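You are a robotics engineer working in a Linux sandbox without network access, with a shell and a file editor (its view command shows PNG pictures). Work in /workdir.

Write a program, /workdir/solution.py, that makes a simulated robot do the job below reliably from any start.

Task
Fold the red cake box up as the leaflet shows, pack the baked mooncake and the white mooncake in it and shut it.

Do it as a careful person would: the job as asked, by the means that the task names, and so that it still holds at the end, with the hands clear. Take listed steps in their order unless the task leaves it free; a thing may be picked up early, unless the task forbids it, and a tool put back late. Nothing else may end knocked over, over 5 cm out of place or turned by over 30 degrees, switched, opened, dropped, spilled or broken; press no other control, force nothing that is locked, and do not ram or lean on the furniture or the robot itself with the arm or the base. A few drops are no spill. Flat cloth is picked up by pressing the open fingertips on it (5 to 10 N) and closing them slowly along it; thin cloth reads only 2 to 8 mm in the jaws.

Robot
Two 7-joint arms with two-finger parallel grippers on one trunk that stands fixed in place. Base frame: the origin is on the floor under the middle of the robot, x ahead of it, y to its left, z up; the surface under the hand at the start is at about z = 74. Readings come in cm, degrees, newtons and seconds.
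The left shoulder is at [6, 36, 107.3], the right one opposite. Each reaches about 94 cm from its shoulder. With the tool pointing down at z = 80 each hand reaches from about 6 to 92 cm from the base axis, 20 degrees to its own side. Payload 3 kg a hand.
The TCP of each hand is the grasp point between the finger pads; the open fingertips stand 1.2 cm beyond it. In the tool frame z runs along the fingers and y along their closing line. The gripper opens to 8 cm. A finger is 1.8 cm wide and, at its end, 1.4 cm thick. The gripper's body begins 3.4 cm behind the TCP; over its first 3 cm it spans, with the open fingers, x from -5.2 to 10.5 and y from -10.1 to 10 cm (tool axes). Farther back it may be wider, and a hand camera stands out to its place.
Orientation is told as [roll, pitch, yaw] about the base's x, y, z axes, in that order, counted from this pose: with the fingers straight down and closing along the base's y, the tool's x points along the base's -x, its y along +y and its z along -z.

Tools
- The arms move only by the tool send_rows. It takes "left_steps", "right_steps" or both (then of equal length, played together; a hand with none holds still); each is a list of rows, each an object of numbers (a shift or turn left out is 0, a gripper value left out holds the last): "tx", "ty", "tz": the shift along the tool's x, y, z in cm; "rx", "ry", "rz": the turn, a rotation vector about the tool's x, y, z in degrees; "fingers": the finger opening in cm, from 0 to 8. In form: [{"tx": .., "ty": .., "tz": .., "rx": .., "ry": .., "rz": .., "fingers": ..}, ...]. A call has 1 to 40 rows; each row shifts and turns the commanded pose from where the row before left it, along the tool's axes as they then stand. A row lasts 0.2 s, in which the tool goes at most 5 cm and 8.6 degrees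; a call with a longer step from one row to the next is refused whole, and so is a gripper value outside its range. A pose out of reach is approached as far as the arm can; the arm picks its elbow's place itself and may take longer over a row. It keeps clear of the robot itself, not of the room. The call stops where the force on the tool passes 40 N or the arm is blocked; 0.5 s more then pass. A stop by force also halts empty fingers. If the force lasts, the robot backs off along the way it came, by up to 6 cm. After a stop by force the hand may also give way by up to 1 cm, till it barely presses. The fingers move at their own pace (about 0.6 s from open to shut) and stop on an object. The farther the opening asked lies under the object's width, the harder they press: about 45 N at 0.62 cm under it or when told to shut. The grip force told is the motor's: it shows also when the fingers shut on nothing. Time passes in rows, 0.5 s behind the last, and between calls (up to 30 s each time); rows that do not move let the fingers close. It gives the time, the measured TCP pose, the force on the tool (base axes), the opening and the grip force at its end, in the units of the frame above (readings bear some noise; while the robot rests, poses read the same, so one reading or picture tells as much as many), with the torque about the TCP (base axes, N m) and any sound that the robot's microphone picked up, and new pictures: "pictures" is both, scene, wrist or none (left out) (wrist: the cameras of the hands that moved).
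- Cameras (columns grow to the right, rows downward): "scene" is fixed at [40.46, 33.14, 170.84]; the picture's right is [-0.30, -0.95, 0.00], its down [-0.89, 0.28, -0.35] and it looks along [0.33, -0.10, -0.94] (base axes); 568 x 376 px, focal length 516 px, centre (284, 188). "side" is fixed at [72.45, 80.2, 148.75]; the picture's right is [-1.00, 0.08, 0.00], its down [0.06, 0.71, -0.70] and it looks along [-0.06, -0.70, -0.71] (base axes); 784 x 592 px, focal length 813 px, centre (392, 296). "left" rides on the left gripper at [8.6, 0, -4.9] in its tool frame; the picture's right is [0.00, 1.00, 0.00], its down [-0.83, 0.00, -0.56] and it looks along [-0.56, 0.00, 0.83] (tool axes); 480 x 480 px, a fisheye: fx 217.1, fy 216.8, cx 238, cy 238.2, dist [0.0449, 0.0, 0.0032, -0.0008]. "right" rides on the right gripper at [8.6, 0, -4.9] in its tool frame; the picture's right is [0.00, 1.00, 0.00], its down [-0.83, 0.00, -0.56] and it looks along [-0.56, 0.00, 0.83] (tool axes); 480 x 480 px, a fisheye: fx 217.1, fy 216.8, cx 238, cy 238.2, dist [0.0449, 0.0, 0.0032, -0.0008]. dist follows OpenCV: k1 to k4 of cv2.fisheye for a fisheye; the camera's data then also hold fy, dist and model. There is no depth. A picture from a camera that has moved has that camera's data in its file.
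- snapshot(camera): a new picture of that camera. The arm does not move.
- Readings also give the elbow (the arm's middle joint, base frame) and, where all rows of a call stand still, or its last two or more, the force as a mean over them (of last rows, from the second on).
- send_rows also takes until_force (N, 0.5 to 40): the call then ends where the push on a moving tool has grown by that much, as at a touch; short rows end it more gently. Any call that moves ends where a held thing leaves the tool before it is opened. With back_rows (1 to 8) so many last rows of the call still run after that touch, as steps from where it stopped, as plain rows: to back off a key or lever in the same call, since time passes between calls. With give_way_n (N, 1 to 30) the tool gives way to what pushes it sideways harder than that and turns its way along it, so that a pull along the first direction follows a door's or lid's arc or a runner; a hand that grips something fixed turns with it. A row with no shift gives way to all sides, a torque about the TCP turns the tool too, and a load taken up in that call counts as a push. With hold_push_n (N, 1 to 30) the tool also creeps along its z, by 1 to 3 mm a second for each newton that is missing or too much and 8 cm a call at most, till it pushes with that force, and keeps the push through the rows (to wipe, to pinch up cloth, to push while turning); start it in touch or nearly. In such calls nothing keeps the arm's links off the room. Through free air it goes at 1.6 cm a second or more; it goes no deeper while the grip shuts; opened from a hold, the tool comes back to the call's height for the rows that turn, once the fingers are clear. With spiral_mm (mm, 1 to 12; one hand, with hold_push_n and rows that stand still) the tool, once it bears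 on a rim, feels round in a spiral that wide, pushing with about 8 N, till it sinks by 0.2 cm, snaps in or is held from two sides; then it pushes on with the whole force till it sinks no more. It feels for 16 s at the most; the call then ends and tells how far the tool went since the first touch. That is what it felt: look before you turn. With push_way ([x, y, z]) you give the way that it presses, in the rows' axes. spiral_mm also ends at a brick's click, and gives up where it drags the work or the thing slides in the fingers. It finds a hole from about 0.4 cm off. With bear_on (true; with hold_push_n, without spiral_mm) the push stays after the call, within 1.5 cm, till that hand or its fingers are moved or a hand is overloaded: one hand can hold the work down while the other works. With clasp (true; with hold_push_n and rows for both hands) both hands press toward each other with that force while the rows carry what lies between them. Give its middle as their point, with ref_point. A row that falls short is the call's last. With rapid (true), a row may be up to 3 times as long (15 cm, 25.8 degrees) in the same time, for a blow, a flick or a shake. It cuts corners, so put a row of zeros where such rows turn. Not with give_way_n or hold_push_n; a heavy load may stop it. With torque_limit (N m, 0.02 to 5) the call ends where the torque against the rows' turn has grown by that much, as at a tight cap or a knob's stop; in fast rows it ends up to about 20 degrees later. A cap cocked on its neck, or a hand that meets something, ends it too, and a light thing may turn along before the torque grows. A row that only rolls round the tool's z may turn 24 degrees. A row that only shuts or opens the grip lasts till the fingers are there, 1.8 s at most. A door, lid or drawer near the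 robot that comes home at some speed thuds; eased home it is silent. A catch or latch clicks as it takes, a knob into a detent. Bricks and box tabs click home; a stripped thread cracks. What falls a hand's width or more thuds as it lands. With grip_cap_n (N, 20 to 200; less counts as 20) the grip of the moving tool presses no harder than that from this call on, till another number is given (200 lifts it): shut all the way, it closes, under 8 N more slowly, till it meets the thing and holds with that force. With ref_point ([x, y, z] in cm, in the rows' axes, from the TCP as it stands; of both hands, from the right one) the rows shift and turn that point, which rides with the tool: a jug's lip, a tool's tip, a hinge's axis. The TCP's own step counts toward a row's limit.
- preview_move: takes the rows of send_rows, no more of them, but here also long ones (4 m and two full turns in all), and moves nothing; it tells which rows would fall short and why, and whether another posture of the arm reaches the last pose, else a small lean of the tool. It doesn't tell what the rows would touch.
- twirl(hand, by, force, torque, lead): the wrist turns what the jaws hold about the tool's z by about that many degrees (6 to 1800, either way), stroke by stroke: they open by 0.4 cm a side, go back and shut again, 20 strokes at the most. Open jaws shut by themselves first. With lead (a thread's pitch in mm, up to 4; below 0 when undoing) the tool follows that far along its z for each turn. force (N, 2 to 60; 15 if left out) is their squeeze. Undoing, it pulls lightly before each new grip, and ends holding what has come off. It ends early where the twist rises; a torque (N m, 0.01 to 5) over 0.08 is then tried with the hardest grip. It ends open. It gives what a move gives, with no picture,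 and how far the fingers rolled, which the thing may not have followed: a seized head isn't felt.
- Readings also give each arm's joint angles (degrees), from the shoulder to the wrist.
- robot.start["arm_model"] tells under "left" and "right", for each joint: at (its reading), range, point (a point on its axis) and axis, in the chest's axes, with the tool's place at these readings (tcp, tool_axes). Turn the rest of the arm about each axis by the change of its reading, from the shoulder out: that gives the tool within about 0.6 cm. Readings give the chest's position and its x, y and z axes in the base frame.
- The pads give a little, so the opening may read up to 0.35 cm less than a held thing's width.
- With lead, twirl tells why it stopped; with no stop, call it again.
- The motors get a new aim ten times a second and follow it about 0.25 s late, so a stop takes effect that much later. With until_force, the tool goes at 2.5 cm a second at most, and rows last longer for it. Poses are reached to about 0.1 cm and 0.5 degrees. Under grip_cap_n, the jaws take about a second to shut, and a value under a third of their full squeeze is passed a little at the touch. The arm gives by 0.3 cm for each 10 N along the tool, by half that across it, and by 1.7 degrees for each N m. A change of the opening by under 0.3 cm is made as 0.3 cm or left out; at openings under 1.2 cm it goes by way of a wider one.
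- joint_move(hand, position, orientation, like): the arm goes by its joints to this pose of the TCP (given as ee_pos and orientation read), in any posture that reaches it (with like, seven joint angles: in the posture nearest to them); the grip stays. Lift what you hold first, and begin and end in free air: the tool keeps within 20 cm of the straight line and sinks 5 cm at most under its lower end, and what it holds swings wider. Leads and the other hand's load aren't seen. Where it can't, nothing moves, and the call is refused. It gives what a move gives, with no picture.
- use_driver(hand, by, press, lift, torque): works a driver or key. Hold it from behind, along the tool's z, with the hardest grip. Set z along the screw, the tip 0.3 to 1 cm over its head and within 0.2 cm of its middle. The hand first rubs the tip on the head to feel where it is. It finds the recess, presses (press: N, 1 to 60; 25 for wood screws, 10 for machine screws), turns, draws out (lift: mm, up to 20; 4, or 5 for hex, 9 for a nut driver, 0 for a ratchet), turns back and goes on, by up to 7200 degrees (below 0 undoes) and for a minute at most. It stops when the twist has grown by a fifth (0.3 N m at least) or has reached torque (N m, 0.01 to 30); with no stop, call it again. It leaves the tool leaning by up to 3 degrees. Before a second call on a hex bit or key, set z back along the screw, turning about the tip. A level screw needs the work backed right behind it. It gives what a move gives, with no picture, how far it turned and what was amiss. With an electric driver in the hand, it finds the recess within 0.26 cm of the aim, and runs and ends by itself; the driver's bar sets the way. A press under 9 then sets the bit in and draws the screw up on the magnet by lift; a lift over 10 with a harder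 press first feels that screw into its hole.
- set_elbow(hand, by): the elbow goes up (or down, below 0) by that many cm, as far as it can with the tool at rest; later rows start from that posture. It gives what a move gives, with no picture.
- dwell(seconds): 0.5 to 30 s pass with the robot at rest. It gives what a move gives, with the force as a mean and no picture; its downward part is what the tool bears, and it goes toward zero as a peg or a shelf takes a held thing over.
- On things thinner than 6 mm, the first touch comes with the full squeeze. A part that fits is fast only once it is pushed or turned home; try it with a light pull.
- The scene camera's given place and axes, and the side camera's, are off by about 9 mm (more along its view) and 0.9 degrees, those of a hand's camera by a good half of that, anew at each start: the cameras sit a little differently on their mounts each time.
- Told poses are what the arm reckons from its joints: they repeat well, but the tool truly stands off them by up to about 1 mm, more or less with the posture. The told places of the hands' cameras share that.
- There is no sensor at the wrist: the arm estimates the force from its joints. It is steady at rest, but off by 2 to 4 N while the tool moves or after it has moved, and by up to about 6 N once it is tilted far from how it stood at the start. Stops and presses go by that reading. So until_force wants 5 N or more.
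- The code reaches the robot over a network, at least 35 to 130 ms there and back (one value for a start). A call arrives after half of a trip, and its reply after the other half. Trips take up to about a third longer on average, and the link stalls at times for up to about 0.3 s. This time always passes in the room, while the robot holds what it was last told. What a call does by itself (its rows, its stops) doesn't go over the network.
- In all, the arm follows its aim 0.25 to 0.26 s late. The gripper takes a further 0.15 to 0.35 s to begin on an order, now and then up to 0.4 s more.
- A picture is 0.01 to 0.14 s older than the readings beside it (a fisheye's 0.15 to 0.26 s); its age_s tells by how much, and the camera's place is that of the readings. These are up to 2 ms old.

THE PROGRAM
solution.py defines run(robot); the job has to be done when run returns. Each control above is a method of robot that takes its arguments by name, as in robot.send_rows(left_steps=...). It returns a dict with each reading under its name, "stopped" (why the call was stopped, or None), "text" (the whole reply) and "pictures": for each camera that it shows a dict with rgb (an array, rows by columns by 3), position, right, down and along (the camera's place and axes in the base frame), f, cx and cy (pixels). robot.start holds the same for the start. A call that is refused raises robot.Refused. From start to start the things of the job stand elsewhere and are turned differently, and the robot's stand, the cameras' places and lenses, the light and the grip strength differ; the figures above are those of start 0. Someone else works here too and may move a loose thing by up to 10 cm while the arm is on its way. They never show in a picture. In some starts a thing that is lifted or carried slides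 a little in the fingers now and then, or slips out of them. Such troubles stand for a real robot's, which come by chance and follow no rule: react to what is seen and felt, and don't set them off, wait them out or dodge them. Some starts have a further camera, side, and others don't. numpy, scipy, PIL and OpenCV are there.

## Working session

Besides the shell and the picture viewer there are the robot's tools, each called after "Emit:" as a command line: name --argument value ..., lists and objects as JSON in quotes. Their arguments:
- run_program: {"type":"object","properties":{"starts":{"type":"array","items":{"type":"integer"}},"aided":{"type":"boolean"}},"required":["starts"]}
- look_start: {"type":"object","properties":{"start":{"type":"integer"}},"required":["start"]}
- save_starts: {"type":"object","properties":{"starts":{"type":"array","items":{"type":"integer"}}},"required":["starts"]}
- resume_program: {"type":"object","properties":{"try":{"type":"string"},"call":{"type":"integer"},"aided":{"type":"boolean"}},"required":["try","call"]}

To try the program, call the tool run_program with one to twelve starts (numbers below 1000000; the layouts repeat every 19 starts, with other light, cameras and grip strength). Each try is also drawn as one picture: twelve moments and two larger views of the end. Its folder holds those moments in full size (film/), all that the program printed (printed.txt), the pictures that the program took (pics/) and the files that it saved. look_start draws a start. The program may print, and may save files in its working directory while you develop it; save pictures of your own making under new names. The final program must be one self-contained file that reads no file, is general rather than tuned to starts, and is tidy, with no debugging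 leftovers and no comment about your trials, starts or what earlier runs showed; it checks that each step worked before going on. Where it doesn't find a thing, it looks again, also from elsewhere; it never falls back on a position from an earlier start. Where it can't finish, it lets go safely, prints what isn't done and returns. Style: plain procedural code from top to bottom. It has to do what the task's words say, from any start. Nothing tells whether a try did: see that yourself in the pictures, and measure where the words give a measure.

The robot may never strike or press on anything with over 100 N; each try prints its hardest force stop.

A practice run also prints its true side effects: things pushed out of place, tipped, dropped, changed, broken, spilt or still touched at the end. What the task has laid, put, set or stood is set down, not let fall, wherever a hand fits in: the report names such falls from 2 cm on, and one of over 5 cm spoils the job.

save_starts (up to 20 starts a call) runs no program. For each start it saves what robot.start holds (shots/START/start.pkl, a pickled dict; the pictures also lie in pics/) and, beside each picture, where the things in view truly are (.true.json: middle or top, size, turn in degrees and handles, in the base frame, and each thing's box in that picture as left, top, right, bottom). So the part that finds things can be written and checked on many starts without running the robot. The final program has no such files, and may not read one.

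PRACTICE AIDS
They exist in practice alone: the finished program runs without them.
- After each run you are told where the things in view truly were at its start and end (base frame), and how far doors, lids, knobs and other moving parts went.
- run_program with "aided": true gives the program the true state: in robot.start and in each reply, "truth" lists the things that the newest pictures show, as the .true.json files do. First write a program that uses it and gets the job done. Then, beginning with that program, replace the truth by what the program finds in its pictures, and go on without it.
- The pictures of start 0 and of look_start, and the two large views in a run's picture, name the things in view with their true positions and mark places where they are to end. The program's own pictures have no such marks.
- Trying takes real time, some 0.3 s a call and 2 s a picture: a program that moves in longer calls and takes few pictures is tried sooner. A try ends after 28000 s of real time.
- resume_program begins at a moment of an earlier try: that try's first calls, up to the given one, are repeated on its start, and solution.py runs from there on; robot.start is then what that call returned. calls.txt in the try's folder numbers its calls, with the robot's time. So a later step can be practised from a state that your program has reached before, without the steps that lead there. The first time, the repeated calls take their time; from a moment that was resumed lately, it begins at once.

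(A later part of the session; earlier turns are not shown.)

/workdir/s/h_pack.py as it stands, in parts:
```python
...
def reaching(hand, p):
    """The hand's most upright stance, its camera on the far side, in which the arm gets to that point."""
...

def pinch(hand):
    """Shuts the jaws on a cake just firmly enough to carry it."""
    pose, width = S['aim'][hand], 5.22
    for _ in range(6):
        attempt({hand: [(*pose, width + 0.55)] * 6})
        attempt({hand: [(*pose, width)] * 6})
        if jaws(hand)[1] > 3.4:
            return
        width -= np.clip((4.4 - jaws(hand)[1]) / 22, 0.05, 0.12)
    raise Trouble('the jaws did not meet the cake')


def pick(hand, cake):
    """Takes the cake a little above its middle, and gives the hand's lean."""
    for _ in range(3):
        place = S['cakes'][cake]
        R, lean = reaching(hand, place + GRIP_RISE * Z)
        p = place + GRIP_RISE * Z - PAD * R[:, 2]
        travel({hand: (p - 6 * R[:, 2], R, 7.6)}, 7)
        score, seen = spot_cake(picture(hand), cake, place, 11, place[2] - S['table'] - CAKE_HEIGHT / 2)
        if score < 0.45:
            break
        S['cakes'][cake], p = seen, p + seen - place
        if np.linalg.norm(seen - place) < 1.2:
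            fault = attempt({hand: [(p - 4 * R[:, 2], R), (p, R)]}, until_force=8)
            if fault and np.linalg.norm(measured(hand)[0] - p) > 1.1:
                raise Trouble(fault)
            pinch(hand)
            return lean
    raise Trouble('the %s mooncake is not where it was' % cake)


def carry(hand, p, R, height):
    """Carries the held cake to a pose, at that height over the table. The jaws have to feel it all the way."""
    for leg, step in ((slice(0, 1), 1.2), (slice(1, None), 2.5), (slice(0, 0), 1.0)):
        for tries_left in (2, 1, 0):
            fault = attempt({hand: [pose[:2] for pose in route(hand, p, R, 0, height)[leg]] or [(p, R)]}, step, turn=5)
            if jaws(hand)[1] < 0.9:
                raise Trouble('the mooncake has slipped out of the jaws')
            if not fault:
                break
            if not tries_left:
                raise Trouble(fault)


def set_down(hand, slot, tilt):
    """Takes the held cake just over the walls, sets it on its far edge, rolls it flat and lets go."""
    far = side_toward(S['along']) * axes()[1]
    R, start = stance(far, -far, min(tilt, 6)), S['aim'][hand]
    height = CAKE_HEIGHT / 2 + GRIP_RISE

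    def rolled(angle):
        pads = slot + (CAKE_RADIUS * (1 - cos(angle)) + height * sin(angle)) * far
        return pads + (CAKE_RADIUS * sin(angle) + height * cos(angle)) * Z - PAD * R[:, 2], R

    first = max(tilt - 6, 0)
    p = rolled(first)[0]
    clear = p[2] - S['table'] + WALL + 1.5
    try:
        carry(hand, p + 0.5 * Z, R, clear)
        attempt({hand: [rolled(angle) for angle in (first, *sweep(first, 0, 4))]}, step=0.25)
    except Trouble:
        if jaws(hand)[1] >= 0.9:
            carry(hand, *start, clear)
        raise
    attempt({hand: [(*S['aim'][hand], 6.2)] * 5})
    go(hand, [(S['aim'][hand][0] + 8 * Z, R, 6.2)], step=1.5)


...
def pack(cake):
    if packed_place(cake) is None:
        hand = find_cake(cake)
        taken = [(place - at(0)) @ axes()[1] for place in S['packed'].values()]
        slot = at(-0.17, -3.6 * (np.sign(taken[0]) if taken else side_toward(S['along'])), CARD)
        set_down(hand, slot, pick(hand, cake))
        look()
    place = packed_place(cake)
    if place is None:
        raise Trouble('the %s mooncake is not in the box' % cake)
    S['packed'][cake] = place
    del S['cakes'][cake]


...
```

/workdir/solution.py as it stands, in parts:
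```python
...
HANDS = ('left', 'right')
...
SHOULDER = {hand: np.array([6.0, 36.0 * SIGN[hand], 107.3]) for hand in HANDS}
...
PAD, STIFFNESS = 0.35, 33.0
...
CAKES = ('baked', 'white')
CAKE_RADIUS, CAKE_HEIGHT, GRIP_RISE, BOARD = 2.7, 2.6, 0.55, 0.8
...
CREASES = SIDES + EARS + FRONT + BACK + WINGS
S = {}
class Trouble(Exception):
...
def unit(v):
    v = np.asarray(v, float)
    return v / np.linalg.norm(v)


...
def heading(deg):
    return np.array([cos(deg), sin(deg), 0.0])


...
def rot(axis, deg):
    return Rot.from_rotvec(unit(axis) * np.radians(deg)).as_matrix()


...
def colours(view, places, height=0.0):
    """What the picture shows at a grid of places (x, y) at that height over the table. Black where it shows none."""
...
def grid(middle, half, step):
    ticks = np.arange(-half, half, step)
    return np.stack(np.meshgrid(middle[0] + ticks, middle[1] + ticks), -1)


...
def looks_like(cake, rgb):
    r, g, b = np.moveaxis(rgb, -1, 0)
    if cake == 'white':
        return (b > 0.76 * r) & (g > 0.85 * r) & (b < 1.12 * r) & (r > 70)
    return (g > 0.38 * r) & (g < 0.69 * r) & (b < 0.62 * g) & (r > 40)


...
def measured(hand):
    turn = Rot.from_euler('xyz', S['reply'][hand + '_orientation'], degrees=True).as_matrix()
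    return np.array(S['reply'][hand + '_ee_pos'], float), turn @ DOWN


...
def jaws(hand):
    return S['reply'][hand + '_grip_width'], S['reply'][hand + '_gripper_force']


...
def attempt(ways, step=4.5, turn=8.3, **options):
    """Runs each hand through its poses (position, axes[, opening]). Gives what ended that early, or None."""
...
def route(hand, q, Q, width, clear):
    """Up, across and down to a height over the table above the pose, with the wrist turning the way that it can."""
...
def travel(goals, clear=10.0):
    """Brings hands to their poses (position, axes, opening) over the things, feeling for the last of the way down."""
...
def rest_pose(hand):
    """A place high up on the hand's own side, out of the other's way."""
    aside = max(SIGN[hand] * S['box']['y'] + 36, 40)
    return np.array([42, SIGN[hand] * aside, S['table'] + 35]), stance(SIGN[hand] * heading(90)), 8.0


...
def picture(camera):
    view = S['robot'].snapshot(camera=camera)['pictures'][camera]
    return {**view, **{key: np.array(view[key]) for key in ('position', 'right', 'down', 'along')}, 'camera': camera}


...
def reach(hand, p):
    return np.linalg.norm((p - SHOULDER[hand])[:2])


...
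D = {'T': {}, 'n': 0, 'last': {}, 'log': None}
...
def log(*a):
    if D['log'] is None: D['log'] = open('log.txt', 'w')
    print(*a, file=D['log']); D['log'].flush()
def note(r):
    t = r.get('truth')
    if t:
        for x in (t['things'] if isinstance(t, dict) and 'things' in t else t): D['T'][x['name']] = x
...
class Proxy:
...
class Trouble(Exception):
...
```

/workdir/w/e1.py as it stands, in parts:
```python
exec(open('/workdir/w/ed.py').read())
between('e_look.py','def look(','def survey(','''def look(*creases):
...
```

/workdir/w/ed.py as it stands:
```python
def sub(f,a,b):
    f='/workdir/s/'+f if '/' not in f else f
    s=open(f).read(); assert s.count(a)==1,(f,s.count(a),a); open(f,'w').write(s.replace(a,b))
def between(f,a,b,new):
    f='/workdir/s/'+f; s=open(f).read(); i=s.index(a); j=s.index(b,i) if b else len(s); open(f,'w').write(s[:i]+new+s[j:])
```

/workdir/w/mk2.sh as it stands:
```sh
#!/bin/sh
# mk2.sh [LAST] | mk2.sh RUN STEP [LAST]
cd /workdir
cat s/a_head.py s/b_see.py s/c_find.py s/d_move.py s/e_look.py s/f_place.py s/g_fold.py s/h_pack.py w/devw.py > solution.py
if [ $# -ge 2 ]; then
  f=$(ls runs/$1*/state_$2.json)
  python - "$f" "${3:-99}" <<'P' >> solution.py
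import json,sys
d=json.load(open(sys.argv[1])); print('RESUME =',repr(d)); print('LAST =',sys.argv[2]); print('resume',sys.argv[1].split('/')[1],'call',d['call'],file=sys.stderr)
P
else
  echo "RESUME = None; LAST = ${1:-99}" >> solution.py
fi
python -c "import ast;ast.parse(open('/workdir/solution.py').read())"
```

```bash
cd /workdir; cat > w/p11.py <<'E'
exec(open('/workdir/w/ed.py').read())
between('h_pack.py','def pinch(hand):','def pick(hand','''def pinch(hand):
    """Shuts the jaws to barely under the cake's width, each time from wide open, till they feel it."""
    pose = S['aim'][hand]
    for width in 2 * CAKE_RADIUS - np.array([0.11, 0.17, 0.25, 0.37, 0.5]):
        attempt({hand: [(*pose, width)] * 7})
        if jaws(hand)[1] > 1.1:
            return
        attempt({hand: [(*pose, 7.6)] * 6})
    raise Trouble('the jaws did not meet the cake')


def holding(hand, cake):
    """Whether the jaws feel the cake or the hand's camera shows it between them."""
    if jaws(hand)[1] > 1.1:
        return True
    p = measured(hand)[0]
    return looks_like(cake, colours(picture(hand), grid(p, 1.2, 0.2), p[2] - S['table'])).mean() > 0.5


''')
between('h_pack.py','def carry(hand','def set_down(','''def carry(hand, cake, p, R, height):
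    """Carries the held cake to a pose, at that height over the table."""
    for leg, step in ((slice(0, 1), 1.2), (slice(1, None), 2.5), (slice(0, 0), 1.0)):
        for tries_left in (3, 2, 1, 0):
            fault = attempt({hand: [pose[:2] for pose in route(hand, p, R, 0, height)[leg]] or [(p, R)]}, step, turn=5)
            if not holding(hand, cake):
                raise Trouble('the %s mooncake has slipped out of the jaws' % cake)
            if not fault:
                break
            if not tries_left:
                raise Trouble(fault)


''')
sub('h_pack.py','def set_down(hand, slot, tilt):','def set_down(hand, cake, slot, tilt):')
sub('h_pack.py','carry(hand, p + 0.5 * Z, R, clear)','carry(hand, cake, p + 0.5 * Z, R, clear)')
sub('h_pack.py','''        if jaws(hand)[1] >= 0.9:
            carry(hand, *start, clear)''','''        if holding(hand, cake):
            carry(hand, cake, *start, clear)''')
sub('h_pack.py','set_down(hand, slot, pick(hand, cake))','set_down(hand, cake, slot, pick(hand, cake))')
E
python w/p11.py
cat > w/x3.py <<'E'

def run(robot):
    note(robot.start); robot=Proxy(robot)
    S.update(robot=robot, reply=robot.start, table=74.0, mounts={}, cakes={}, packed={}, clicks=0)
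    S.update(out=heading(90), along=heading(0), edge=np.inf, folds={name: 0.0 for name in CREASES})
    S['aim'] = {hand: measured(hand) for hand in HANDS}
    S['box'] = {'x': 55.0, 'y': 0.0, 'yaw': 0.0, **S['folds']}
    rng=np.random.default_rng(int(abs(D['T']['red cake box']['centre'][0])*10))
    def s(hand): return '%.2f/%.1f'%jaws(hand)
    def col(hand,cake):
        p = measured(hand)[0]; return looks_like(cake, colours(picture(hand), grid(p, 1.2, 0.2), p[2] - S['table'])).mean()
    for n,cake in enumerate(CAKES):
        place=np.array(D['T'][cake+' mooncake']['centre']); hand=min(HANDS,key=lambda h: reach(h,place))
        travel({h: rest_pose(h) for h in HANDS}, 35)
        R,lean=reaching(hand,place+GRIP_RISE*Z); p=place+GRIP_RISE*Z-PAD*R[:,2]
        travel({hand:(p-6*R[:,2],R,7.6)},7)
        log('XX',cake,hand,lean,'empty colour %.2f'%col(hand,cake))
        for rep in range(4):
            place=np.array(D['T'][cake+' mooncake']['centre'])+rng.normal(0,0.15,3)*[1,1,0]; p=place+GRIP_RISE*Z-PAD*R[:,2]
            attempt({hand:[(p-4*R[:,2],R,7.6),(p,R)]},step=1.5); n0=D['n']
            try: pinch(hand)
            except Trouble: break
            o='calls %d %s'%(D['n']-n0,s(hand)); inward=unit((SHOULDER[hand]-p)*[1,1,0])
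            for way,step in (([(p+1.9*Z,R)],1.2),([(p+1.9*Z+10*inward,rot(Z,15)@R),(p+1.9*Z,R)],2.5)):
                f=attempt({hand:way},step,turn=5); o+=' %s%s'%(s(hand),' F:'+f[-22:] if f else '')
            c=col(hand,cake); t=D['T'][cake+' mooncake']
            o+=' col %.2f off %s tilt %s'%(c,np.array(t['centre'])-place-1.9*Z,t['tilt'])
            log('XX  ',o)
            if t['centre'][2]-place[2]<1: attempt({hand:[(*S['aim'][hand],7.6)]*5}); break
            attempt({hand:[(p+0.05*Z,R)]},step=0.6); attempt({hand:[(*S['aim'][hand],7.6)]*6}); picture(hand)
        attempt({hand:[(p-6*R[:,2]+3*Z,R)]})
E
sh w/mk2.sh; cat w/x3.py >> solution.py
```

```text
(no output)
```

Emit:
run_program --starts '[12,13,6,18,15,0,3,9]' --aided true

```text
start 12: the program ran to its end; ended at 141 s after 88 calls; force stops 0; side effects: none; picture: runs/051_start12/film.png
truly, at the start (base frame, cm): red cake box middle [54.3, 3.5, 74.1], turned -60.0 degrees; baked mooncake middle [80.3, 39.6, 76.1], turned 123.0 degrees; red cake box inside top [54.4, 3.6, 74.3], turned -60.0 degrees; white mooncake middle [82.4, 30.8, 76.1], turned 123.0 degrees; cake box leaflet middle [81.8, -6.6, 87.3], turned -137.0 degrees; red cake box right side middle [59.8, -6.1, 74.1], turned to 0.0 degrees (shut 90.0, open 0.0); red cake box right back ear middle [67.6, -1.6, 74.1], turned to 0.0 degrees (shut 90.0, open 0.0); red cake box right front ear middle [51.8, -10.7, 74.1], turned to -0.0 degrees (shut 90.0, open 0.0); red cake box right lid wing middle [74.8, 3.8, 74.1], turned to 0.0 degrees (shut 90.0, open 0.0); red cake box left lid wing middle [64.8, 21.1, 74.1], turned to 0.0 degrees (shut 90.0, open 0.0); red cake box back wall middle [62.1, 8.0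, 74.1], turned to -0.0 degrees (shut 90.0, open 0.0); red cake box left back ear middle [56.6, 17.5, 74.1], turned to 0.0 degrees (shut 90.0, open 0.0); red cake box front wall middle [46.4, -1.1, 74.1], turned to -0.0 degrees (shut 90.0, open 0.0); red cake box lid middle [69.5, 12.3, 74.1], turned to -0.0 degrees (shut 90.0, open 0.0); cake board middle [81.3, 35.2, 74.4], turned -167.0 degrees; red cake box wall top middle [44.0, -2.4, 74.1], turned to -0.0 degrees (shut 90.0, open 0.0)
truly, at the end (base frame, cm): red cake box middle [54.3, 3.5, 74.1], turned -60.0 degrees; baked mooncake middle [80.3, 39.4, 76.1], turned 123.0 degrees; red cake box inside top [54.4, 3.6, 74.3], turned -60.0 degrees; white mooncake middle [82.4, 31.1, 76.1], turned 125.0 degrees; cake board middle [81.3, 35.2, 74.4], turned -167.0 degrees; red cake box lid flap middle [76.5, 16.3, 74.1], turned to 0.0 degrees (shut 90.0, open 0.0); red cake box left lid wing middle [64.8, 21.1, 74.1], turned to 0.0 degrees (shut 90.0, open 0.0); red cake box lid middle [69.5, 12.3, 74.1], turned to -0.0 degrees (shut 90.0, open 0.0); red cake box right lid wing middle [74.8, 3.8, 74.1], turned to 0.0 degrees (shut 90.0, open 0.0); red cake box left back ear middle [56.6, 17.5, 74.1], turned to 0.0 degrees (shut 90.0, open 0.0); red cake box back wall middle [62.1, 8.0, 74.1], turned to -0.0 degrees (shut 90.0, open 0.0); cake box leaflet middle [81.8, -6.6, 87.3], turned -137.0 degrees; red cake box right back ear middle [67.6, -1.6, 74.1], turned to 0.0 degrees (shut 90.0, open 0.0); red cake box left side middle [48.7, 13.1, 74.1], turned to 0.0 degrees (shut 90.0, open 0.0); orange t-shirt middle [111.8, 57.9, 74.2], its own corners (two of the hem, then the upper outer ends) [[83.6, 62.5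, 74.2], [107.2, 86.1, 74.2], [137.8, 67.6, 74.3], [102.1, 31.9, 74.3]], the middle of its top edge [126.1, 43.6, 74.2], 100% lying open
truly, parts that move: red cake box right side turns from 90 (shut) to 0 (open) degrees: 0 at the start, 0 to 0 on the way, 0 at the end; red cake box right back ear turns from 90 (shut) to 0 (open) degrees: 0 at the start, 0 to 0 on the way, 0 at the end; red cake box right front ear turns from 90 (shut) to 0 (open) degrees: -0 at the start, -0 to -0 on the way, -0 at the end; red cake box right lid wing turns from 90 (shut) to 0 (open) degrees: 0 at the start, 0 to 0 on the way, 0 at the end; red cake box left lid wing turns from 90 (shut) to 0 (open) degrees: 0 at the start, 0 to 0 on the way, 0 at the end; red cake box back wall turns from 90 (shut) to 0 (open) degrees: -0 at the start, -0 to -0 on the way, -0 at the end; red cake box left back ear turns from 90 (shut) to 0 (open) degrees: 0 at the start, 0 to 0 on the way, 0 at the end; red cake box front wall turns from 90 (shut) to 0 (open) degrees: -0 at the start, -0 to -0 on the way, -0 at the end

start 13: the program ran to its end; ended at 96 s after 57 calls; force stops 0; side effects: none; picture: runs/051_start13/film.png
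truly, at the start (base frame, cm): red cake box middle [49.4, -31.2, 74.1], turned 94.0 degrees; baked mooncake middle [90.2, -31.5, 76.1], turned 7.0 degrees; red cake box inside top [49.2, -31.2, 74.3], turned 94.0 degrees; white mooncake middle [81.4, -29.5, 76.1], turned 7.0 degrees; red cake box back wall middle [40.3, -31.8, 74.1], turned to -0.0 degrees (shut 90.0, open 0.0); red cake box lid middle [31.8, -32.4, 74.1], turned to -0.0 degrees (shut 90.0, open 0.0); red cake box left lid wing middle [32.2, -42.4, 74.1], turned to 0.0 degrees (shut 90.0, open 0.0); red cake box left back ear middle [41.2, -42.8, 74.1], turned to 0.0 degrees (shut 90.0, open 0.0); red cake box lid flap middle [23.7, -33.0, 74.1], turned to 0.0 degrees (shut 90.0, open 0.0); red cake box right lid wing middle [30.8, -22.5, 74.1], turned to 0.0 degrees (shut 90.0, open 0.0); red cake box left side middle [50.2, -42.2, 74.1], turned to 0.0 degrees (shut 90.0, open 0.0); red cake box right back ear middle [39.6, -20.8, 74.1], turned to 0.0 degrees (shut 90.0, open 0.0); red cake box right side middle [48.6, -20.1, 74.1], turned to 0.0 degrees (shut 90.0, open 0.0); red cake box front wall middle [58.4, -30.5, 74.1], turned to -0.0 degrees (shut 90.0, open 0.0); red cake box left front ear middle [59.4, -41.5, 74.1], turned to -0.0 degrees (shut 90.0, open 0.0); red cake box wall top middle [61.2, -30.3, 74.1], turned to -0.0 degrees (shut 90.0, open 0.0)
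truly, at the end (base frame, cm): red cake box middle [49.4, -31.2, 74.1], turned 94.0 degrees; baked mooncake middle [90.5, -32.3, 76.1], turned 17.0 degrees; red cake box inside top [49.2, -31.2, 74.3], turned 94.0 degrees; white mooncake middle [76.1, -28.9, 75.9], turned -7.0 degrees; cake board middle [85.7, -30.5, 74.4], turned 77.0 degrees; red cake box inner wall middle [63.8, -30.1, 74.1], turned to -0.0 degrees (shut 90.0, open 0.0); red cake box wall top middle [61.2, -30.3, 74.1], turned to -0.0 degrees (shut 90.0, open 0.0); red cake box front wall middle [58.4, -30.5, 74.1], turned to -0.0 degrees (shut 90.0, open 0.0); red cake box right front ear middle [57.8, -19.5, 74.1], turned to -0.0 degrees (shut 90.0, open 0.0); red cake box left front ear middle [59.4, -41.5, 74.1], turned to -0.0 degrees (shut 90.0, open 0.0); red cake box right side middle [48.6, -20.1, 74.1], turned to 0.0 degrees (shut 90.0, open 0.0); red cake box left side middle [50.2, -42.2, 74.1], turned to 0.0 degrees (shut 90.0, open 0.0); cake box leaflet middle [56.8, -61.5, 87.3], turned -162.0 degrees; red cake box back wall middle [40.3, -31.8, 74.1], turned to -0.0 degrees (shut 90.0, open 0.0); red cake box right back ear middle [39.6, -20.8, 74.1], turned to 0.0 degrees (shut 90.0, open 0.0); red cake box left back ear middle [41.2, -42.8, 74.1], turned to 0.0 degrees (shut 90.0, open 0.0)
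truly, parts that move: red cake box back wall turns from 90 (shut) to 0 (open) degrees: -0 at the start, -0 to -0 on the way, -0 at the end; red cake box lid turns from 90 (shut) to 0 (open) degrees: -0 at the start, -0 to -0 on the way, -0 at the end; red cake box left lid wing turns from 90 (shut) to 0 (open) degrees: 0 at the start, 0 to 0 on the way, 0 at the end; red cake box left back ear turns from 90 (shut) to 0 (open) degrees: 0 at the start, 0 to 0 on the way, 0 at the end; red cake box lid flap turns from 90 (shut) to 0 (open) degrees: 0 at the start, 0 to 0 on the way, 0 at the end; red cake box right lid wing turns from 90 (shut) to 0 (open) degrees: 0 at the start, 0 to 0 on the way, 0 at the end; red cake box left side turns from 90 (shut) to 0 (open) degrees: 0 at the start, 0 to 0 on the way, 0 at the end; red cake box right back ear turns from 90 (shut) to 0 (open) degrees: 0 at the start, 0 to 0 on the way, 0 at the end

start 6: the program ran to its end; ended at 86 s after 50 calls; force stops 0; side effects: none; picture: runs/051_start6/film.png
truly, at the start (base frame, cm): red cake box middle [49.7, -12.6, 74.2], turned -78.0 degrees; baked mooncake middle [88.5, -14.0, 76.1], turned -73.0 degrees; red cake box inside top [49.9, -12.5, 74.3], turned -78.0 degrees; white mooncake middle [88.9, -5.0, 76.1], turned -73.0 degrees; cake box leaflet middle [63.2, -40.8, 87.3], turned 168.0 degrees; red cake box right front ear middle [43.1, -25.4, 74.2], turned to -0.0 degrees (shut 90.0, open 0.0); red cake box right side middle [52.1, -23.4, 74.2], turned to 0.0 degrees (shut 90.0, open 0.0); red cake box front wall middle [40.8, -14.5, 74.2], turned to -0.0 degrees (shut 90.0, open 0.0); red cake box right back ear middle [60.9, -21.4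, 74.1], turned to 0.0 degrees (shut 90.0, open 0.0); red cake box wall top middle [38.2, -15.1, 74.2], turned to 0.0 degrees (shut 90.0, open 0.0); red cake box left back ear middle [56.1, 0.2, 74.1], turned to 0.0 degrees (shut 90.0, open 0.0); red cake box inner wall middle [35.5, -15.7, 74.2], turned to 0.0 degrees (shut 90.0, open 0.0); red cake box left lid wing middle [65.0, 1.0, 74.2], turned to 0.0 degrees (shut 90.0, open 0.0); red cake box left side middle [47.3, -1.8, 74.2], turned to 0.0 degrees (shut 90.0, open 0.0); red cake box back wall middle [58.6, -10.6, 74.1], turned to 0.0 degrees (shut 90.0, open 0.0); red cake box right lid wing middle [69.3, -18.5, 74.2], turned to 0.0 degrees (shut 90.0, open 0.0)
truly, at the end (base frame, cm): red cake box middle [49.7, -12.6, 74.2], turned -78.0 degrees; baked mooncake middle [88.8, -14.1, 76.1], turned -71.0 degrees; red cake box inside top [49.9, -12.5, 74.3], turned -78.0 degrees; white mooncake middle [84.0, -6.6, 76.0], turned -73.0 degrees; cake board middle [88.7, -9.5, 74.4], turned -3.0 degrees; red cake box lid flap middle [74.8, -7.0, 74.2], turned to -0.0 degrees (shut 90.0, open 0.0); red cake box lid middle [66.9, -8.8, 74.2], turned to 0.0 degrees (shut 90.0, open 0.0); red cake box right lid wing middle [69.3, -18.5, 74.2], turned to 0.0 degrees (shut 90.0, open 0.0); red cake box left lid wing middle [65.0, 1.0, 74.2], turned to 0.0 degrees (shut 90.0, open 0.0); red cake box back wall middle [58.6, -10.6, 74.1], turned to 0.0 degrees (shut 90.0, open 0.0); red cake box right back ear middle [60.9, -21.4, 74.1], turned to 0.0 degrees (shut 90.0, open 0.0); red cake box left back ear middle [56.1, 0.2, 74.1], turned to 0.0 degrees (shut 90.0, open 0.0); red cake box right side middle [52.1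, -23.4, 74.2], turned to 0.0 degrees (shut 90.0, open 0.0); red cake box left side middle [47.3, -1.8, 74.2], turned to 0.0 degrees (shut 90.0, open 0.0); cake box leaflet middle [63.2, -40.8, 87.3], turned 168.0 degrees; orange t-shirt middle [125.0, -13.1, 74.2], its own corners (two of the hem, then the upper outer ends) [[108.3, 10.1, 74.2], [141.6, 10.1, 74.2], [150.3, -24.6, 74.3], [99.8, -24.6, 74.3]], the middle of its top edge [125.0, -33.3, 74.2], 100% lying open
truly, parts that move: red cake box right front ear turns from 90 (shut) to 0 (open) degrees: -0 at the start, -0 to -0 on the way, -0 at the end; red cake box right side turns from 90 (shut) to 0 (open) degrees: 0 at the start, 0 to 0 on the way, 0 at the end; red cake box front wall turns from 90 (shut) to 0 (open) degrees: -0 at the start, -0 to -0 on the way, -0 at the end; red cake box right back ear turns from 90 (shut) to 0 (open) degrees: 0 at the start, 0 to 0 on the way, 0 at the end; red cake box wall top turns from 90 (shut) to 0 (open) degrees: 0 at the start, 0 to 0 on the way, 0 at the end; red cake box left back ear turns from 90 (shut) to 0 (open) degrees: 0 at the start, 0 to 0 on the way, 0 at the end; red cake box inner wall turns from 90 (shut) to 0 (open) degrees: 0 at the start, 0 to 0 on the way, 0 at the end; red cake box left lid wing turns from 90 (shut) to 0 (open) degrees: 0 at the start, 0 to 0 on the way, 0 at the end

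start 18: the program ran to its end; ended at 203 s after 110 calls; force stops 0; side effects: none; picture: runs/051_start18/film.png
truly, at the start (base frame, cm): red cake box middle [60.1, -0.4, 74.1], turned 67.0 degrees; baked mooncake middle [88.7, -8.9, 76.1], turned -58.0 degrees; red cake box inside top [59.9, -0.3, 74.3], turned 67.0 degrees; white mooncake middle [86.9, -0.1, 76.1], turned -58.0 degrees; cake box leaflet middle [60.1, -32.1, 87.3], turned -178.0 degrees; red cake box right side middle [64.4, 9.8, 74.1], turned to -0.0 degrees (shut 90.0, open 0.0); red cake box right back ear middle [56.1, 13.3, 74.1], turned to 0.0 degrees (shut 90.0, open 0.0); red cake box right front ear middle [72.9, 6.1, 74.1], turned to -0.0 degrees (shut 90.0, open 0.0); red cake box left side middle [55.7, -10.5, 74.1], turned to -0.0 degrees (shut 90.0, open 0.0); red cake box left front ear middle [64.2, -14.2, 74.1], turned to -0.0 degrees (shut 90.0, open 0.0); red cake box right lid wing middle [47.6, 15.9, 74.1], turned to 0.0 degrees (shut 90.0, open 0.0); red cake box back wall middle [51.7, 3.2, 74.1], turned to -0.0 degrees (shut 90.0, open 0.0); red cake box left back ear middle [47.4, -7.0, 74.1], turned to 0.0 degrees (shut 90.0, open 0.0); red cake box front wall middle [68.4, -4.0, 74.1], turned to -0.0 degrees (shut 90.0, open 0.0); red cake box wall top middle [70.9, -5.1, 74.1], turned to -0.0 degrees (shut 90.0, open 0.0); red cake box lid middle [43.9, 6.6, 74.1], turned to -0.0 degrees (shut 90.0, open 0.0)
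truly, at the end (base frame, cm): red cake box middle [60.1, -0.4, 74.1], turned 67.0 degrees; baked mooncake middle [88.8, -9.0, 76.1], turned -57.0 degrees; red cake box inside top [59.9, -0.3, 74.3], turned 67.0 degrees; white mooncake middle [87.1, -0.5, 76.1], turned -57.0 degrees; cake board middle [87.8, -4.5, 74.4], turned 12.0 degrees; red cake box inner wall middle [73.4, -6.1, 74.1], turned to -0.0 degrees (shut 90.0, open 0.0); red cake box wall top middle [70.9, -5.1, 74.1], turned to -0.0 degrees (shut 90.0, open 0.0); red cake box right front ear middle [72.9, 6.1, 74.1], turned to -0.0 degrees (shut 90.0, open 0.0); red cake box front wall middle [68.4, -4.0, 74.1], turned to -0.0 degrees (shut 90.0, open 0.0); red cake box right side middle [64.4, 9.8, 74.1], turned to -0.0 degrees (shut 90.0, open 0.0); red cake box left front ear middle [64.2, -14.2, 74.1], turned to -0.0 degrees (shut 90.0, open 0.0); red cake box left side middle [55.7, -10.5, 74.1], turned to -0.0 degrees (shut 90.0, open 0.0); red cake box right back ear middle [56.1, 13.3, 74.1], turned to 0.0 degrees (shut 90.0, open 0.0); red cake box back wall middle [51.7, 3.2, 74.1], turned to -0.0 degrees (shut 90.0, open 0.0); cake box leaflet middle [60.1, -32.1, 87.3], turned -178.0 degrees; red cake box left back ear middle [47.4, -7.0, 74.1], turned to 0.0 degrees (shut 90.0, open 0.0)
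truly, parts that move: red cake box right side turns from 90 (shut) to 0 (open) degrees: -0 at the start, -0 to -0 on the way, -0 at the end; red cake box right back ear turns from 90 (shut) to 0 (open) degrees: 0 at the start, 0 to 0 on the way, 0 at the end; red cake box right front ear turns from 90 (shut) to 0 (open) degrees: -0 at the start, -0 to -0 on the way, -0 at the end; red cake box left side turns from 90 (shut) to 0 (open) degrees: -0 at the start, -0 to -0 on the way, -0 at the end; red cake box left front ear turns from 90 (shut) to 0 (open) degrees: -0 at the start, -0 to -0 on the way, -0 at the end; red cake box right lid wing turns from 90 (shut) to 0 (open) degrees: 0 at the start, 0 to 0 on the way, 0 at the end; red cake box back wall turns from 90 (shut) to 0 (open) degrees: -0 at the start, -0 to -0 on the way, -0 at the end; red cake box left back ear turns from 90 (shut) to 0 (open) degrees: 0 at the start, 0 to 0 on the way, 0 at the end

start 15: the program ran to its end; ended at 154 s after 88 calls; force stops 0; side effects: none; picture: runs/051_start15/film.png
truly, at the start (base frame, cm): red cake box middle [57.4, -13.9, 74.1], turned -103.0 degrees; baked mooncake middle [92.6, -15.5, 76.1], turned 94.0 degrees; red cake box inside top [57.6, -14.0, 74.3], turned -103.0 degrees; white mooncake middle [90.1, -24.1, 76.1], turned 94.0 degrees; red cake box left front ear middle [51.0, -1.0, 74.1], turned to -0.0 degrees (shut 90.0, open 0.0); red cake box left side middle [60.0, -3.2, 74.1], turned to 0.0 degrees (shut 90.0, open 0.0); red cake box left back ear middle [68.8, -5.3, 74.1], turned to 0.0 degrees (shut 90.0, open 0.0); red cake box front wall middle [48.6, -11.8, 74.1], turned to -0.0 degrees (shut 90.0,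 open 0.0); red cake box wall top middle [45.9, -11.2, 74.1], turned to -0.0 degrees (shut 90.0, open 0.0); red cake box inner wall middle [43.3, -10.6, 74.1], turned to 0.0 degrees (shut 90.0, open 0.0); cake box leaflet middle [68.4, -42.2, 87.3], turned 179.0 degrees; red cake box right front ear middle [45.9, -22.5, 74.1], turned to -0.0 degrees (shut 90.0, open 0.0); red cake box right side middle [54.9, -24.7, 74.1], turned to 0.0 degrees (shut 90.0, open 0.0); red cake box back wall middle [66.3, -16.1, 74.1], turned to -0.0 degrees (shut 90.0, open 0.0); red cake box left lid wing middle [77.2, -8.4, 74.1], turned to 0.0 degrees (shut 90.0, open 0.0); red cake box right back ear middle [63.6, -26.8, 74.1], turned to 0.0 degrees (shut 90.0, open 0.0)
truly, at the end (base frame, cm): red cake box middle [57.4, -13.9, 74.1], turned -103.0 degrees; baked mooncake middle [92.5, -15.2, 76.1], turned 93.0 degrees; red cake box inside top [57.6, -14.0, 74.3], turned -103.0 degrees; white mooncake middle [90.3, -24.6, 76.1], turned 93.0 degrees; cake board middle [91.3, -19.8, 74.4], turned 164.0 degrees; red cake box lid flap middle [82.5, -19.9, 74.1], turned to 0.0 degrees (shut 90.0, open 0.0); red cake box lid middle [74.6, -18.1, 74.1], turned to -0.0 degrees (shut 90.0, open 0.0); red cake box right lid wing middle [72.5, -27.8, 74.1], turned to 0.0 degrees (shut 90.0, open 0.0); red cake box left lid wing middle [77.2, -8.4, 74.1], turned to 0.0 degrees (shut 90.0, open 0.0); cake box leaflet middle [68.4, -42.2, 87.3], turned 179.0 degrees; red cake box back wall middle [66.3, -16.1, 74.1], turned to -0.0 degrees (shut 90.0, open 0.0); red cake box right back ear middle [63.6, -26.8, 74.1], turned to 0.0 degrees (shut 90.0, open 0.0); red cake box left back ear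 middle [68.8, -5.3, 74.1], turned to 0.0 degrees (shut 90.0, open 0.0); red cake box right side middle [54.9, -24.7, 74.1], turned to 0.0 degrees (shut 90.0, open 0.0); red cake box left side middle [60.0, -3.2, 74.1], turned to 0.0 degrees (shut 90.0, open 0.0); orange t-shirt middle [125.0, -23.1, 74.2], its own corners (two of the hem, then the upper outer ends) [[108.3, 0.1, 74.2], [141.6, 0.1, 74.2], [150.3, -34.6, 74.3], [99.8, -34.6, 74.3]], the middle of its top edge [125.0, -43.3, 74.2], 100% lying open
truly, parts that move: red cake box left front ear turns from 90 (shut) to 0 (open) degrees: -0 at the start, -0 to -0 on the way, -0 at the end; red cake box left side turns from 90 (shut) to 0 (open) degrees: 0 at the start, 0 to 0 on the way, 0 at the end; red cake box left back ear turns from 90 (shut) to 0 (open) degrees: 0 at the start, 0 to 0 on the way, 0 at the end; red cake box front wall turns from 90 (shut) to 0 (open) degrees: -0 at the start, -0 to -0 on the way, -0 at the end; red cake box wall top turns from 90 (shut) to 0 (open) degrees: -0 at the start, -0 to -0 on the way, -0 at the end; red cake box inner wall turns from 90 (shut) to 0 (open) degrees: 0 at the start, 0 to 0 on the way, 0 at the end; red cake box right front ear turns from 90 (shut) to 0 (open) degrees: -0 at the start, -0 to -0 on the way, -0 at the end; red cake box right side turns from 90 (shut) to 0 (open) degrees: 0 at the start, 0 to 0 on the way, 0 at the end

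start 0: the program ran to its end; ended at 161 s after 88 calls; force stops 0; side effects: none; picture: runs/051_start0/film.png
truly, at the start (base frame, cm): red cake box middle [63.1, 10.4, 74.1], turned 142.0 degrees; baked mooncake middle [89.4, 37.1, 76.1], turned 36.0 degrees; red cake box inside top [63.0, 10.3, 74.3], turned 142.0 degrees; white mooncake middle [80.7, 34.6, 76.1], turned 36.0 degrees; red cake box lid middle [52.3, -3.5, 74.1], turned to -0.0 degrees (shut 90.0, open 0.0); red cake box lid flap middle [47.3, -9.9, 74.1], turned to 0.0 degrees (shut 90.0, open 0.0); red cake box right lid wing middle [44.2, 2.4, 74.1], turned to 0.0 degrees (shut 90.0, open 0.0); red cake box back wall middle [57.6, 3.2, 74.1], turned to -0.0 degrees (shut 90.0, open 0.0); red cake box left lid wing middle [60.0, -9.9, 74.1], turned to 0.0 degrees (shut 90.0, open 0.0); red cake box right back ear middle [48.9, 10.1, 74.1], turned to 0.0 degrees (shut 90.0, open 0.0); red cake box left back ear middle [66.3, -3.5, 74.1], turned to 0.0 degrees (shut 90.0, open 0.0); red cake box right side middle [54.4, 17.2, 74.1], turned to 0.0 degrees (shut 90.0, open 0.0); red cake box left side middle [71.9, 3.6, 74.1], turned to 0.0 degrees (shut 90.0, open 0.0); red cake box right front ear middle [60.1, 24.5, 74.1], turned to -0.0 degrees (shut 90.0, open 0.0); red cake box front wall middle [68.7, 17.6, 74.1], turned to -0.0 degrees (shut 90.0, open 0.0); red cake box wall top middle [70.4, 19.7, 74.1], turned to -0.0 degrees (shut 90.0, open 0.0)
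truly, at the end (base frame, cm): red cake box middle [63.1, 10.4, 74.1], turned 142.0 degrees; baked mooncake middle [85.6, 37.4, 76.1], turned 45.0 degrees; red cake box inside top [63.0, 10.3, 74.3], turned 142.0 degrees; white mooncake middle [76.9, 32.5, 76.1], turned 72.0 degrees; cake board middle [85.1, 35.8, 74.4], turned 106.0 degrees; red cake box inner wall middle [72.1, 21.8, 74.1], turned to -0.0 degrees (shut 90.0, open 0.0); red cake box wall top middle [70.4, 19.7, 74.1], turned to -0.0 degrees (shut 90.0, open 0.0); red cake box front wall middle [68.7, 17.6, 74.1], turned to -0.0 degrees (shut 90.0, open 0.0); red cake box right front ear middle [60.1, 24.5, 74.1], turned to -0.0 degrees (shut 90.0, open 0.0); red cake box left front ear middle [77.5, 10.9, 74.1], turned to -0.0 degrees (shut 90.0, open 0.0); red cake box right side middle [54.4, 17.2, 74.1], turned to 0.0 degrees (shut 90.0, open 0.0); red cake box left side middle [71.9, 3.6, 74.1], turned to 0.0 degrees (shut 90.0, open 0.0); cake box leaflet middle [88.8, -0.7, 87.3], turned -134.0 degrees; red cake box back wall middle [57.6, 3.2, 74.1], turned to -0.0 degrees (shut 90.0, open 0.0); red cake box right back ear middle [48.9, 10.1, 74.1], turned to 0.0 degrees (shut 90.0, open 0.0); red cake box left back ear middle [66.3, -3.5, 74.1], turned to 0.0 degrees (shut 90.0, open 0.0)
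truly, parts that move: red cake box lid turns from 90 (shut) to 0 (open) degrees: -0 at the start, -0 to -0 on the way, -0 at the end; red cake box lid flap turns from 90 (shut) to 0 (open) degrees: 0 at the start, 0 to 0 on the way, 0 at the end; red cake box right lid wing turns from 90 (shut) to 0 (open) degrees: 0 at the start, 0 to 0 on the way, 0 at the end; red cake box back wall turns from 90 (shut) to 0 (open) degrees: -0 at the start, -0 to -0 on the way, -0 at the end; red cake box left lid wing turns from 90 (shut) to 0 (open) degrees: 0 at the start, 0 to 0 on the way, 0 at the end; red cake box right back ear turns from 90 (shut) to 0 (open) degrees: 0 at the start, 0 to 0 on the way, 0 at the end; red cake box left back ear turns from 90 (shut) to 0 (open) degrees: 0 at the start, 0 to 0 on the way, 0 at the end; red cake box right side turns from 90 (shut) to 0 (open) degrees: 0 at the start, 0 to 0 on the way, 0 at the end

start 3: the program crashed; ended at 14 s after 6 calls; force stops 0; side effects: none; picture: runs/051_start3/film.png
truly, at the start (base frame, cm): red cake box middle [59.9, 14.1, 74.1], turned 117.0 degrees; baked mooncake middle [85.0, 38.8, 76.1], turned 113.0 degrees; red cake box inside top [59.7, 14.0, 74.3], turned 117.0 degrees; white mooncake middle [85.5, 29.8, 76.1], turned 113.0 degrees; red cake box left lid wing middle [48.3, -2.9, 74.1], turned to 0.0 degrees (shut 90.0, open 0.0); red cake box left back ear middle [56.8, 0.2, 74.1], turned to 0.0 degrees (shut 90.0, open 0.0); red cake box lid middle [44.1, 6.2, 74.1], turned to -0.0 degrees (shut 90.0, open 0.0); red cake box lid flap middle [36.9, 2.6, 74.1], turned to 0.0 degrees (shut 90.0, open 0.0); red cake box back wall middle [51.8, 10.0, 74.1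], turned to -0.0 degrees (shut 90.0, open 0.0); red cake box left side middle [64.8, 4.2, 74.1], turned to 0.0 degrees (shut 90.0, open 0.0); red cake box right lid wing middle [39.4, 15.0, 74.1], turned to 0.0 degrees (shut 90.0, open 0.0); red cake box right back ear middle [46.9, 19.9, 74.1], turned to 0.0 degrees (shut 90.0, open 0.0); red cake box left front ear middle [73.1, 8.3, 74.1], turned to -0.0 degrees (shut 90.0, open 0.0); red cake box right side middle [54.9, 24.0, 74.1], turned to 0.0 degrees (shut 90.0, open 0.0); red cake box front wall middle [68.0, 18.2, 74.1], turned to -0.0 degrees (shut 90.0, open 0.0); cake box leaflet middle [84.4, -1.9, 87.3], turned -137.0 degrees
truly, at the end (base frame, cm): red cake box middle [59.9, 14.1, 74.1], turned 117.0 degrees; baked mooncake middle [85.0, 38.8, 76.1], turned 113.0 degrees; red cake box inside top [59.7, 14.0, 74.3], turned 117.0 degrees; white mooncake middle [85.5, 29.8, 76.1], turned 113.0 degrees; cake board middle [85.2, 34.3, 74.4], turned -177.0 degrees; red cake box inner wall middle [72.9, 20.6, 74.1], turned to -0.0 degrees (shut 90.0, open 0.0); red cake box right front ear middle [63.2, 28.1, 74.1], turned to -0.0 degrees (shut 90.0, open 0.0); red cake box wall top middle [70.4, 19.4, 74.1], turned to -0.0 degrees (shut 90.0, open 0.0); red cake box front wall middle [68.0, 18.2, 74.1], turned to -0.0 degrees (shut 90.0, open 0.0)
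truly, parts that move: red cake box left lid wing turns from 90 (shut) to 0 (open) degrees: 0 at the start, 0 to 0 on the way, 0 at the end; red cake box left back ear turns from 90 (shut) to 0 (open) degrees: 0 at the start, 0 to 0 on the way, 0 at the end; red cake box lid turns from 90 (shut) to 0 (open) degrees: -0 at the start, -0 to -0 on the way, -0 at the end; red cake box lid flap turns from 90 (shut) to 0 (open) degrees: 0 at the start, 0 to 0 on the way, 0 at the end; red cake box back wall turns from 90 (shut) to 0 (open) degrees: -0 at the start, -0 to -0 on the way, -0 at the end; red cake box left side turns from 90 (shut) to 0 (open) degrees: 0 at the start, 0 to 0 on the way, 0 at the end; red cake box right lid wing turns from 90 (shut) to 0 (open) degrees: 0 at the start, 0 to 0 on the way, 0 at the end; red cake box right back ear turns from 90 (shut) to 0 (open) degrees: 0 at the start, 0 to 0 on the way, 0 at the end
Traceback (most recent call last):
  File "solution.py", line 1445, in run
    travel({hand:(p-6*R[:,2],R,7.6)},7)
    ~~~~~~^^^^^^^^^^^^^^^^^^^^^^^^^^^^^
  File "solution.py", line 505, in travel
    raise Trouble(fault)
<run_path>.Trouble: a hand fell short

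start 9: the program crashed; ended at 75 s after 44 calls; force stops 0; side effects: none; picture: runs/051_start9/film.png
truly, at the start (base frame, cm): red cake box middle [60.4, 0.0, 74.1], turned 105.0 degrees; baked mooncake middle [86.7, -4.7, 76.1], turned 81.0 degrees; red cake box inside top [60.2, -0.1, 74.3], turned 105.0 degrees; white mooncake middle [82.3, -12.6, 76.1], turned 81.0 degrees; cake box leaflet middle [61.2, -39.7, 87.3], turned -174.0 degrees; red cake box left back ear middle [54.6, -13.0, 74.1], turned to 0.0 degrees (shut 90.0, open 0.0); red cake box left lid wing middle [45.7, -14.3, 74.1], turned to 0.0 degrees (shut 90.0, open 0.0); red cake box left side middle [63.3, -10.7, 74.1], turned to 0.0 degrees (shut 90.0, open 0.0); red cake box right side middle [57.5, 10.7, 74.1], turned to 0.0 degrees (shut 90.0, open 0.0); red cake box right front ear middle [66.5, 13.0, 74.1], turned to -0.0 degrees (shut 90.0, open 0.0); red cake box right back ear middle [48.8, 8.3, 74.1], turned to 0.0 degrees (shut 90.0, open 0.0); red cake box left front ear middle [72.2, -8.3, 74.1], turned to -0.0 degrees (shut 90.0, open 0.0); red cake box back wall middle [51.6, -2.4, 74.1], turned to -0.0 degrees (shut 90.0, open 0.0); red cake box lid middle [43.4, -4.6, 74.1], turned to -0.0 degrees (shut 90.0, open 0.0); red cake box front wall middle [69.2, 2.3, 74.1], turned to -0.0 degrees (shut 90.0, open 0.0); red cake box wall top middle [71.8, 3.0, 74.1], turned to -0.0 degrees (shut 90.0, open 0.0)
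truly, at the end (base frame, cm): red cake box middle [60.4, 0.0, 74.1], turned 105.0 degrees; baked mooncake middle [86.8, -5.0, 76.1], turned 81.0 degrees; red cake box inside top [60.2, -0.1, 74.3], turned 105.0 degrees; white mooncake middle [80.5, -14.0, 76.1], turned 88.0 degrees; cake board middle [84.5, -8.7, 74.4], turned 151.0 degrees; red cake box left front ear middle [72.2, -8.3, 74.1], turned to -0.0 degrees (shut 90.0, open 0.0); red cake box left side middle [63.3, -10.7, 74.1], turned to 0.0 degrees (shut 90.0, open 0.0); red cake box inner wall middle [74.4, 3.7, 74.1], turned to 0.0 degrees (shut 90.0, open 0.0); red cake box wall top middle [71.8, 3.0, 74.1], turned to -0.0 degrees (shut 90.0, open 0.0); red cake box front wall middle [69.2, 2.3, 74.1], turned to -0.0 degrees (shut 90.0, open 0.0); cake box leaflet middle [61.2, -39.7, 87.3], turned -174.0 degrees; red cake box left back ear middle [54.6, -13.0, 74.1], turned to 0.0 degrees (shut 90.0, open 0.0)
truly, parts that move: red cake box left back ear turns from 90 (shut) to 0 (open) degrees: 0 at the start, 0 to 0 on the way, 0 at the end; red cake box left lid wing turns from 90 (shut) to 0 (open) degrees: 0 at the start, 0 to 0 on the way, 0 at the end; red cake box left side turns from 90 (shut) to 0 (open) degrees: 0 at the start, 0 to 0 on the way, 0 at the end; red cake box right side turns from 90 (shut) to 0 (open) degrees: 0 at the start, 0 to 0 on the way, 0 at the end; red cake box right front ear turns from 90 (shut) to 0 (open) degrees: -0 at the start, -0 to -0 on the way, -0 at the end; red cake box right back ear turns from 90 (shut) to 0 (open) degrees: 0 at the start, 0 to 0 on the way, 0 at the end; red cake box left front ear turns from 90 (shut) to 0 (open) degrees: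 -0 at the start, -0 to -0 on the way, -0 at the end; red cake box back wall turns from 90 (shut) to 0 (open) degrees: -0 at the start, -0 to -0 on the way, -0 at the end
Traceback (most recent call last):
  File "solution.py", line 1445, in run
    travel({hand:(p-6*R[:,2],R,7.6)},7)
    ~~~~~~^^^^^^^^^^^^^^^^^^^^^^^^^^^^^
  File "solution.py", line 505, in travel
    raise Trouble(fault)
<run_path>.Trouble: a hand fell short
```

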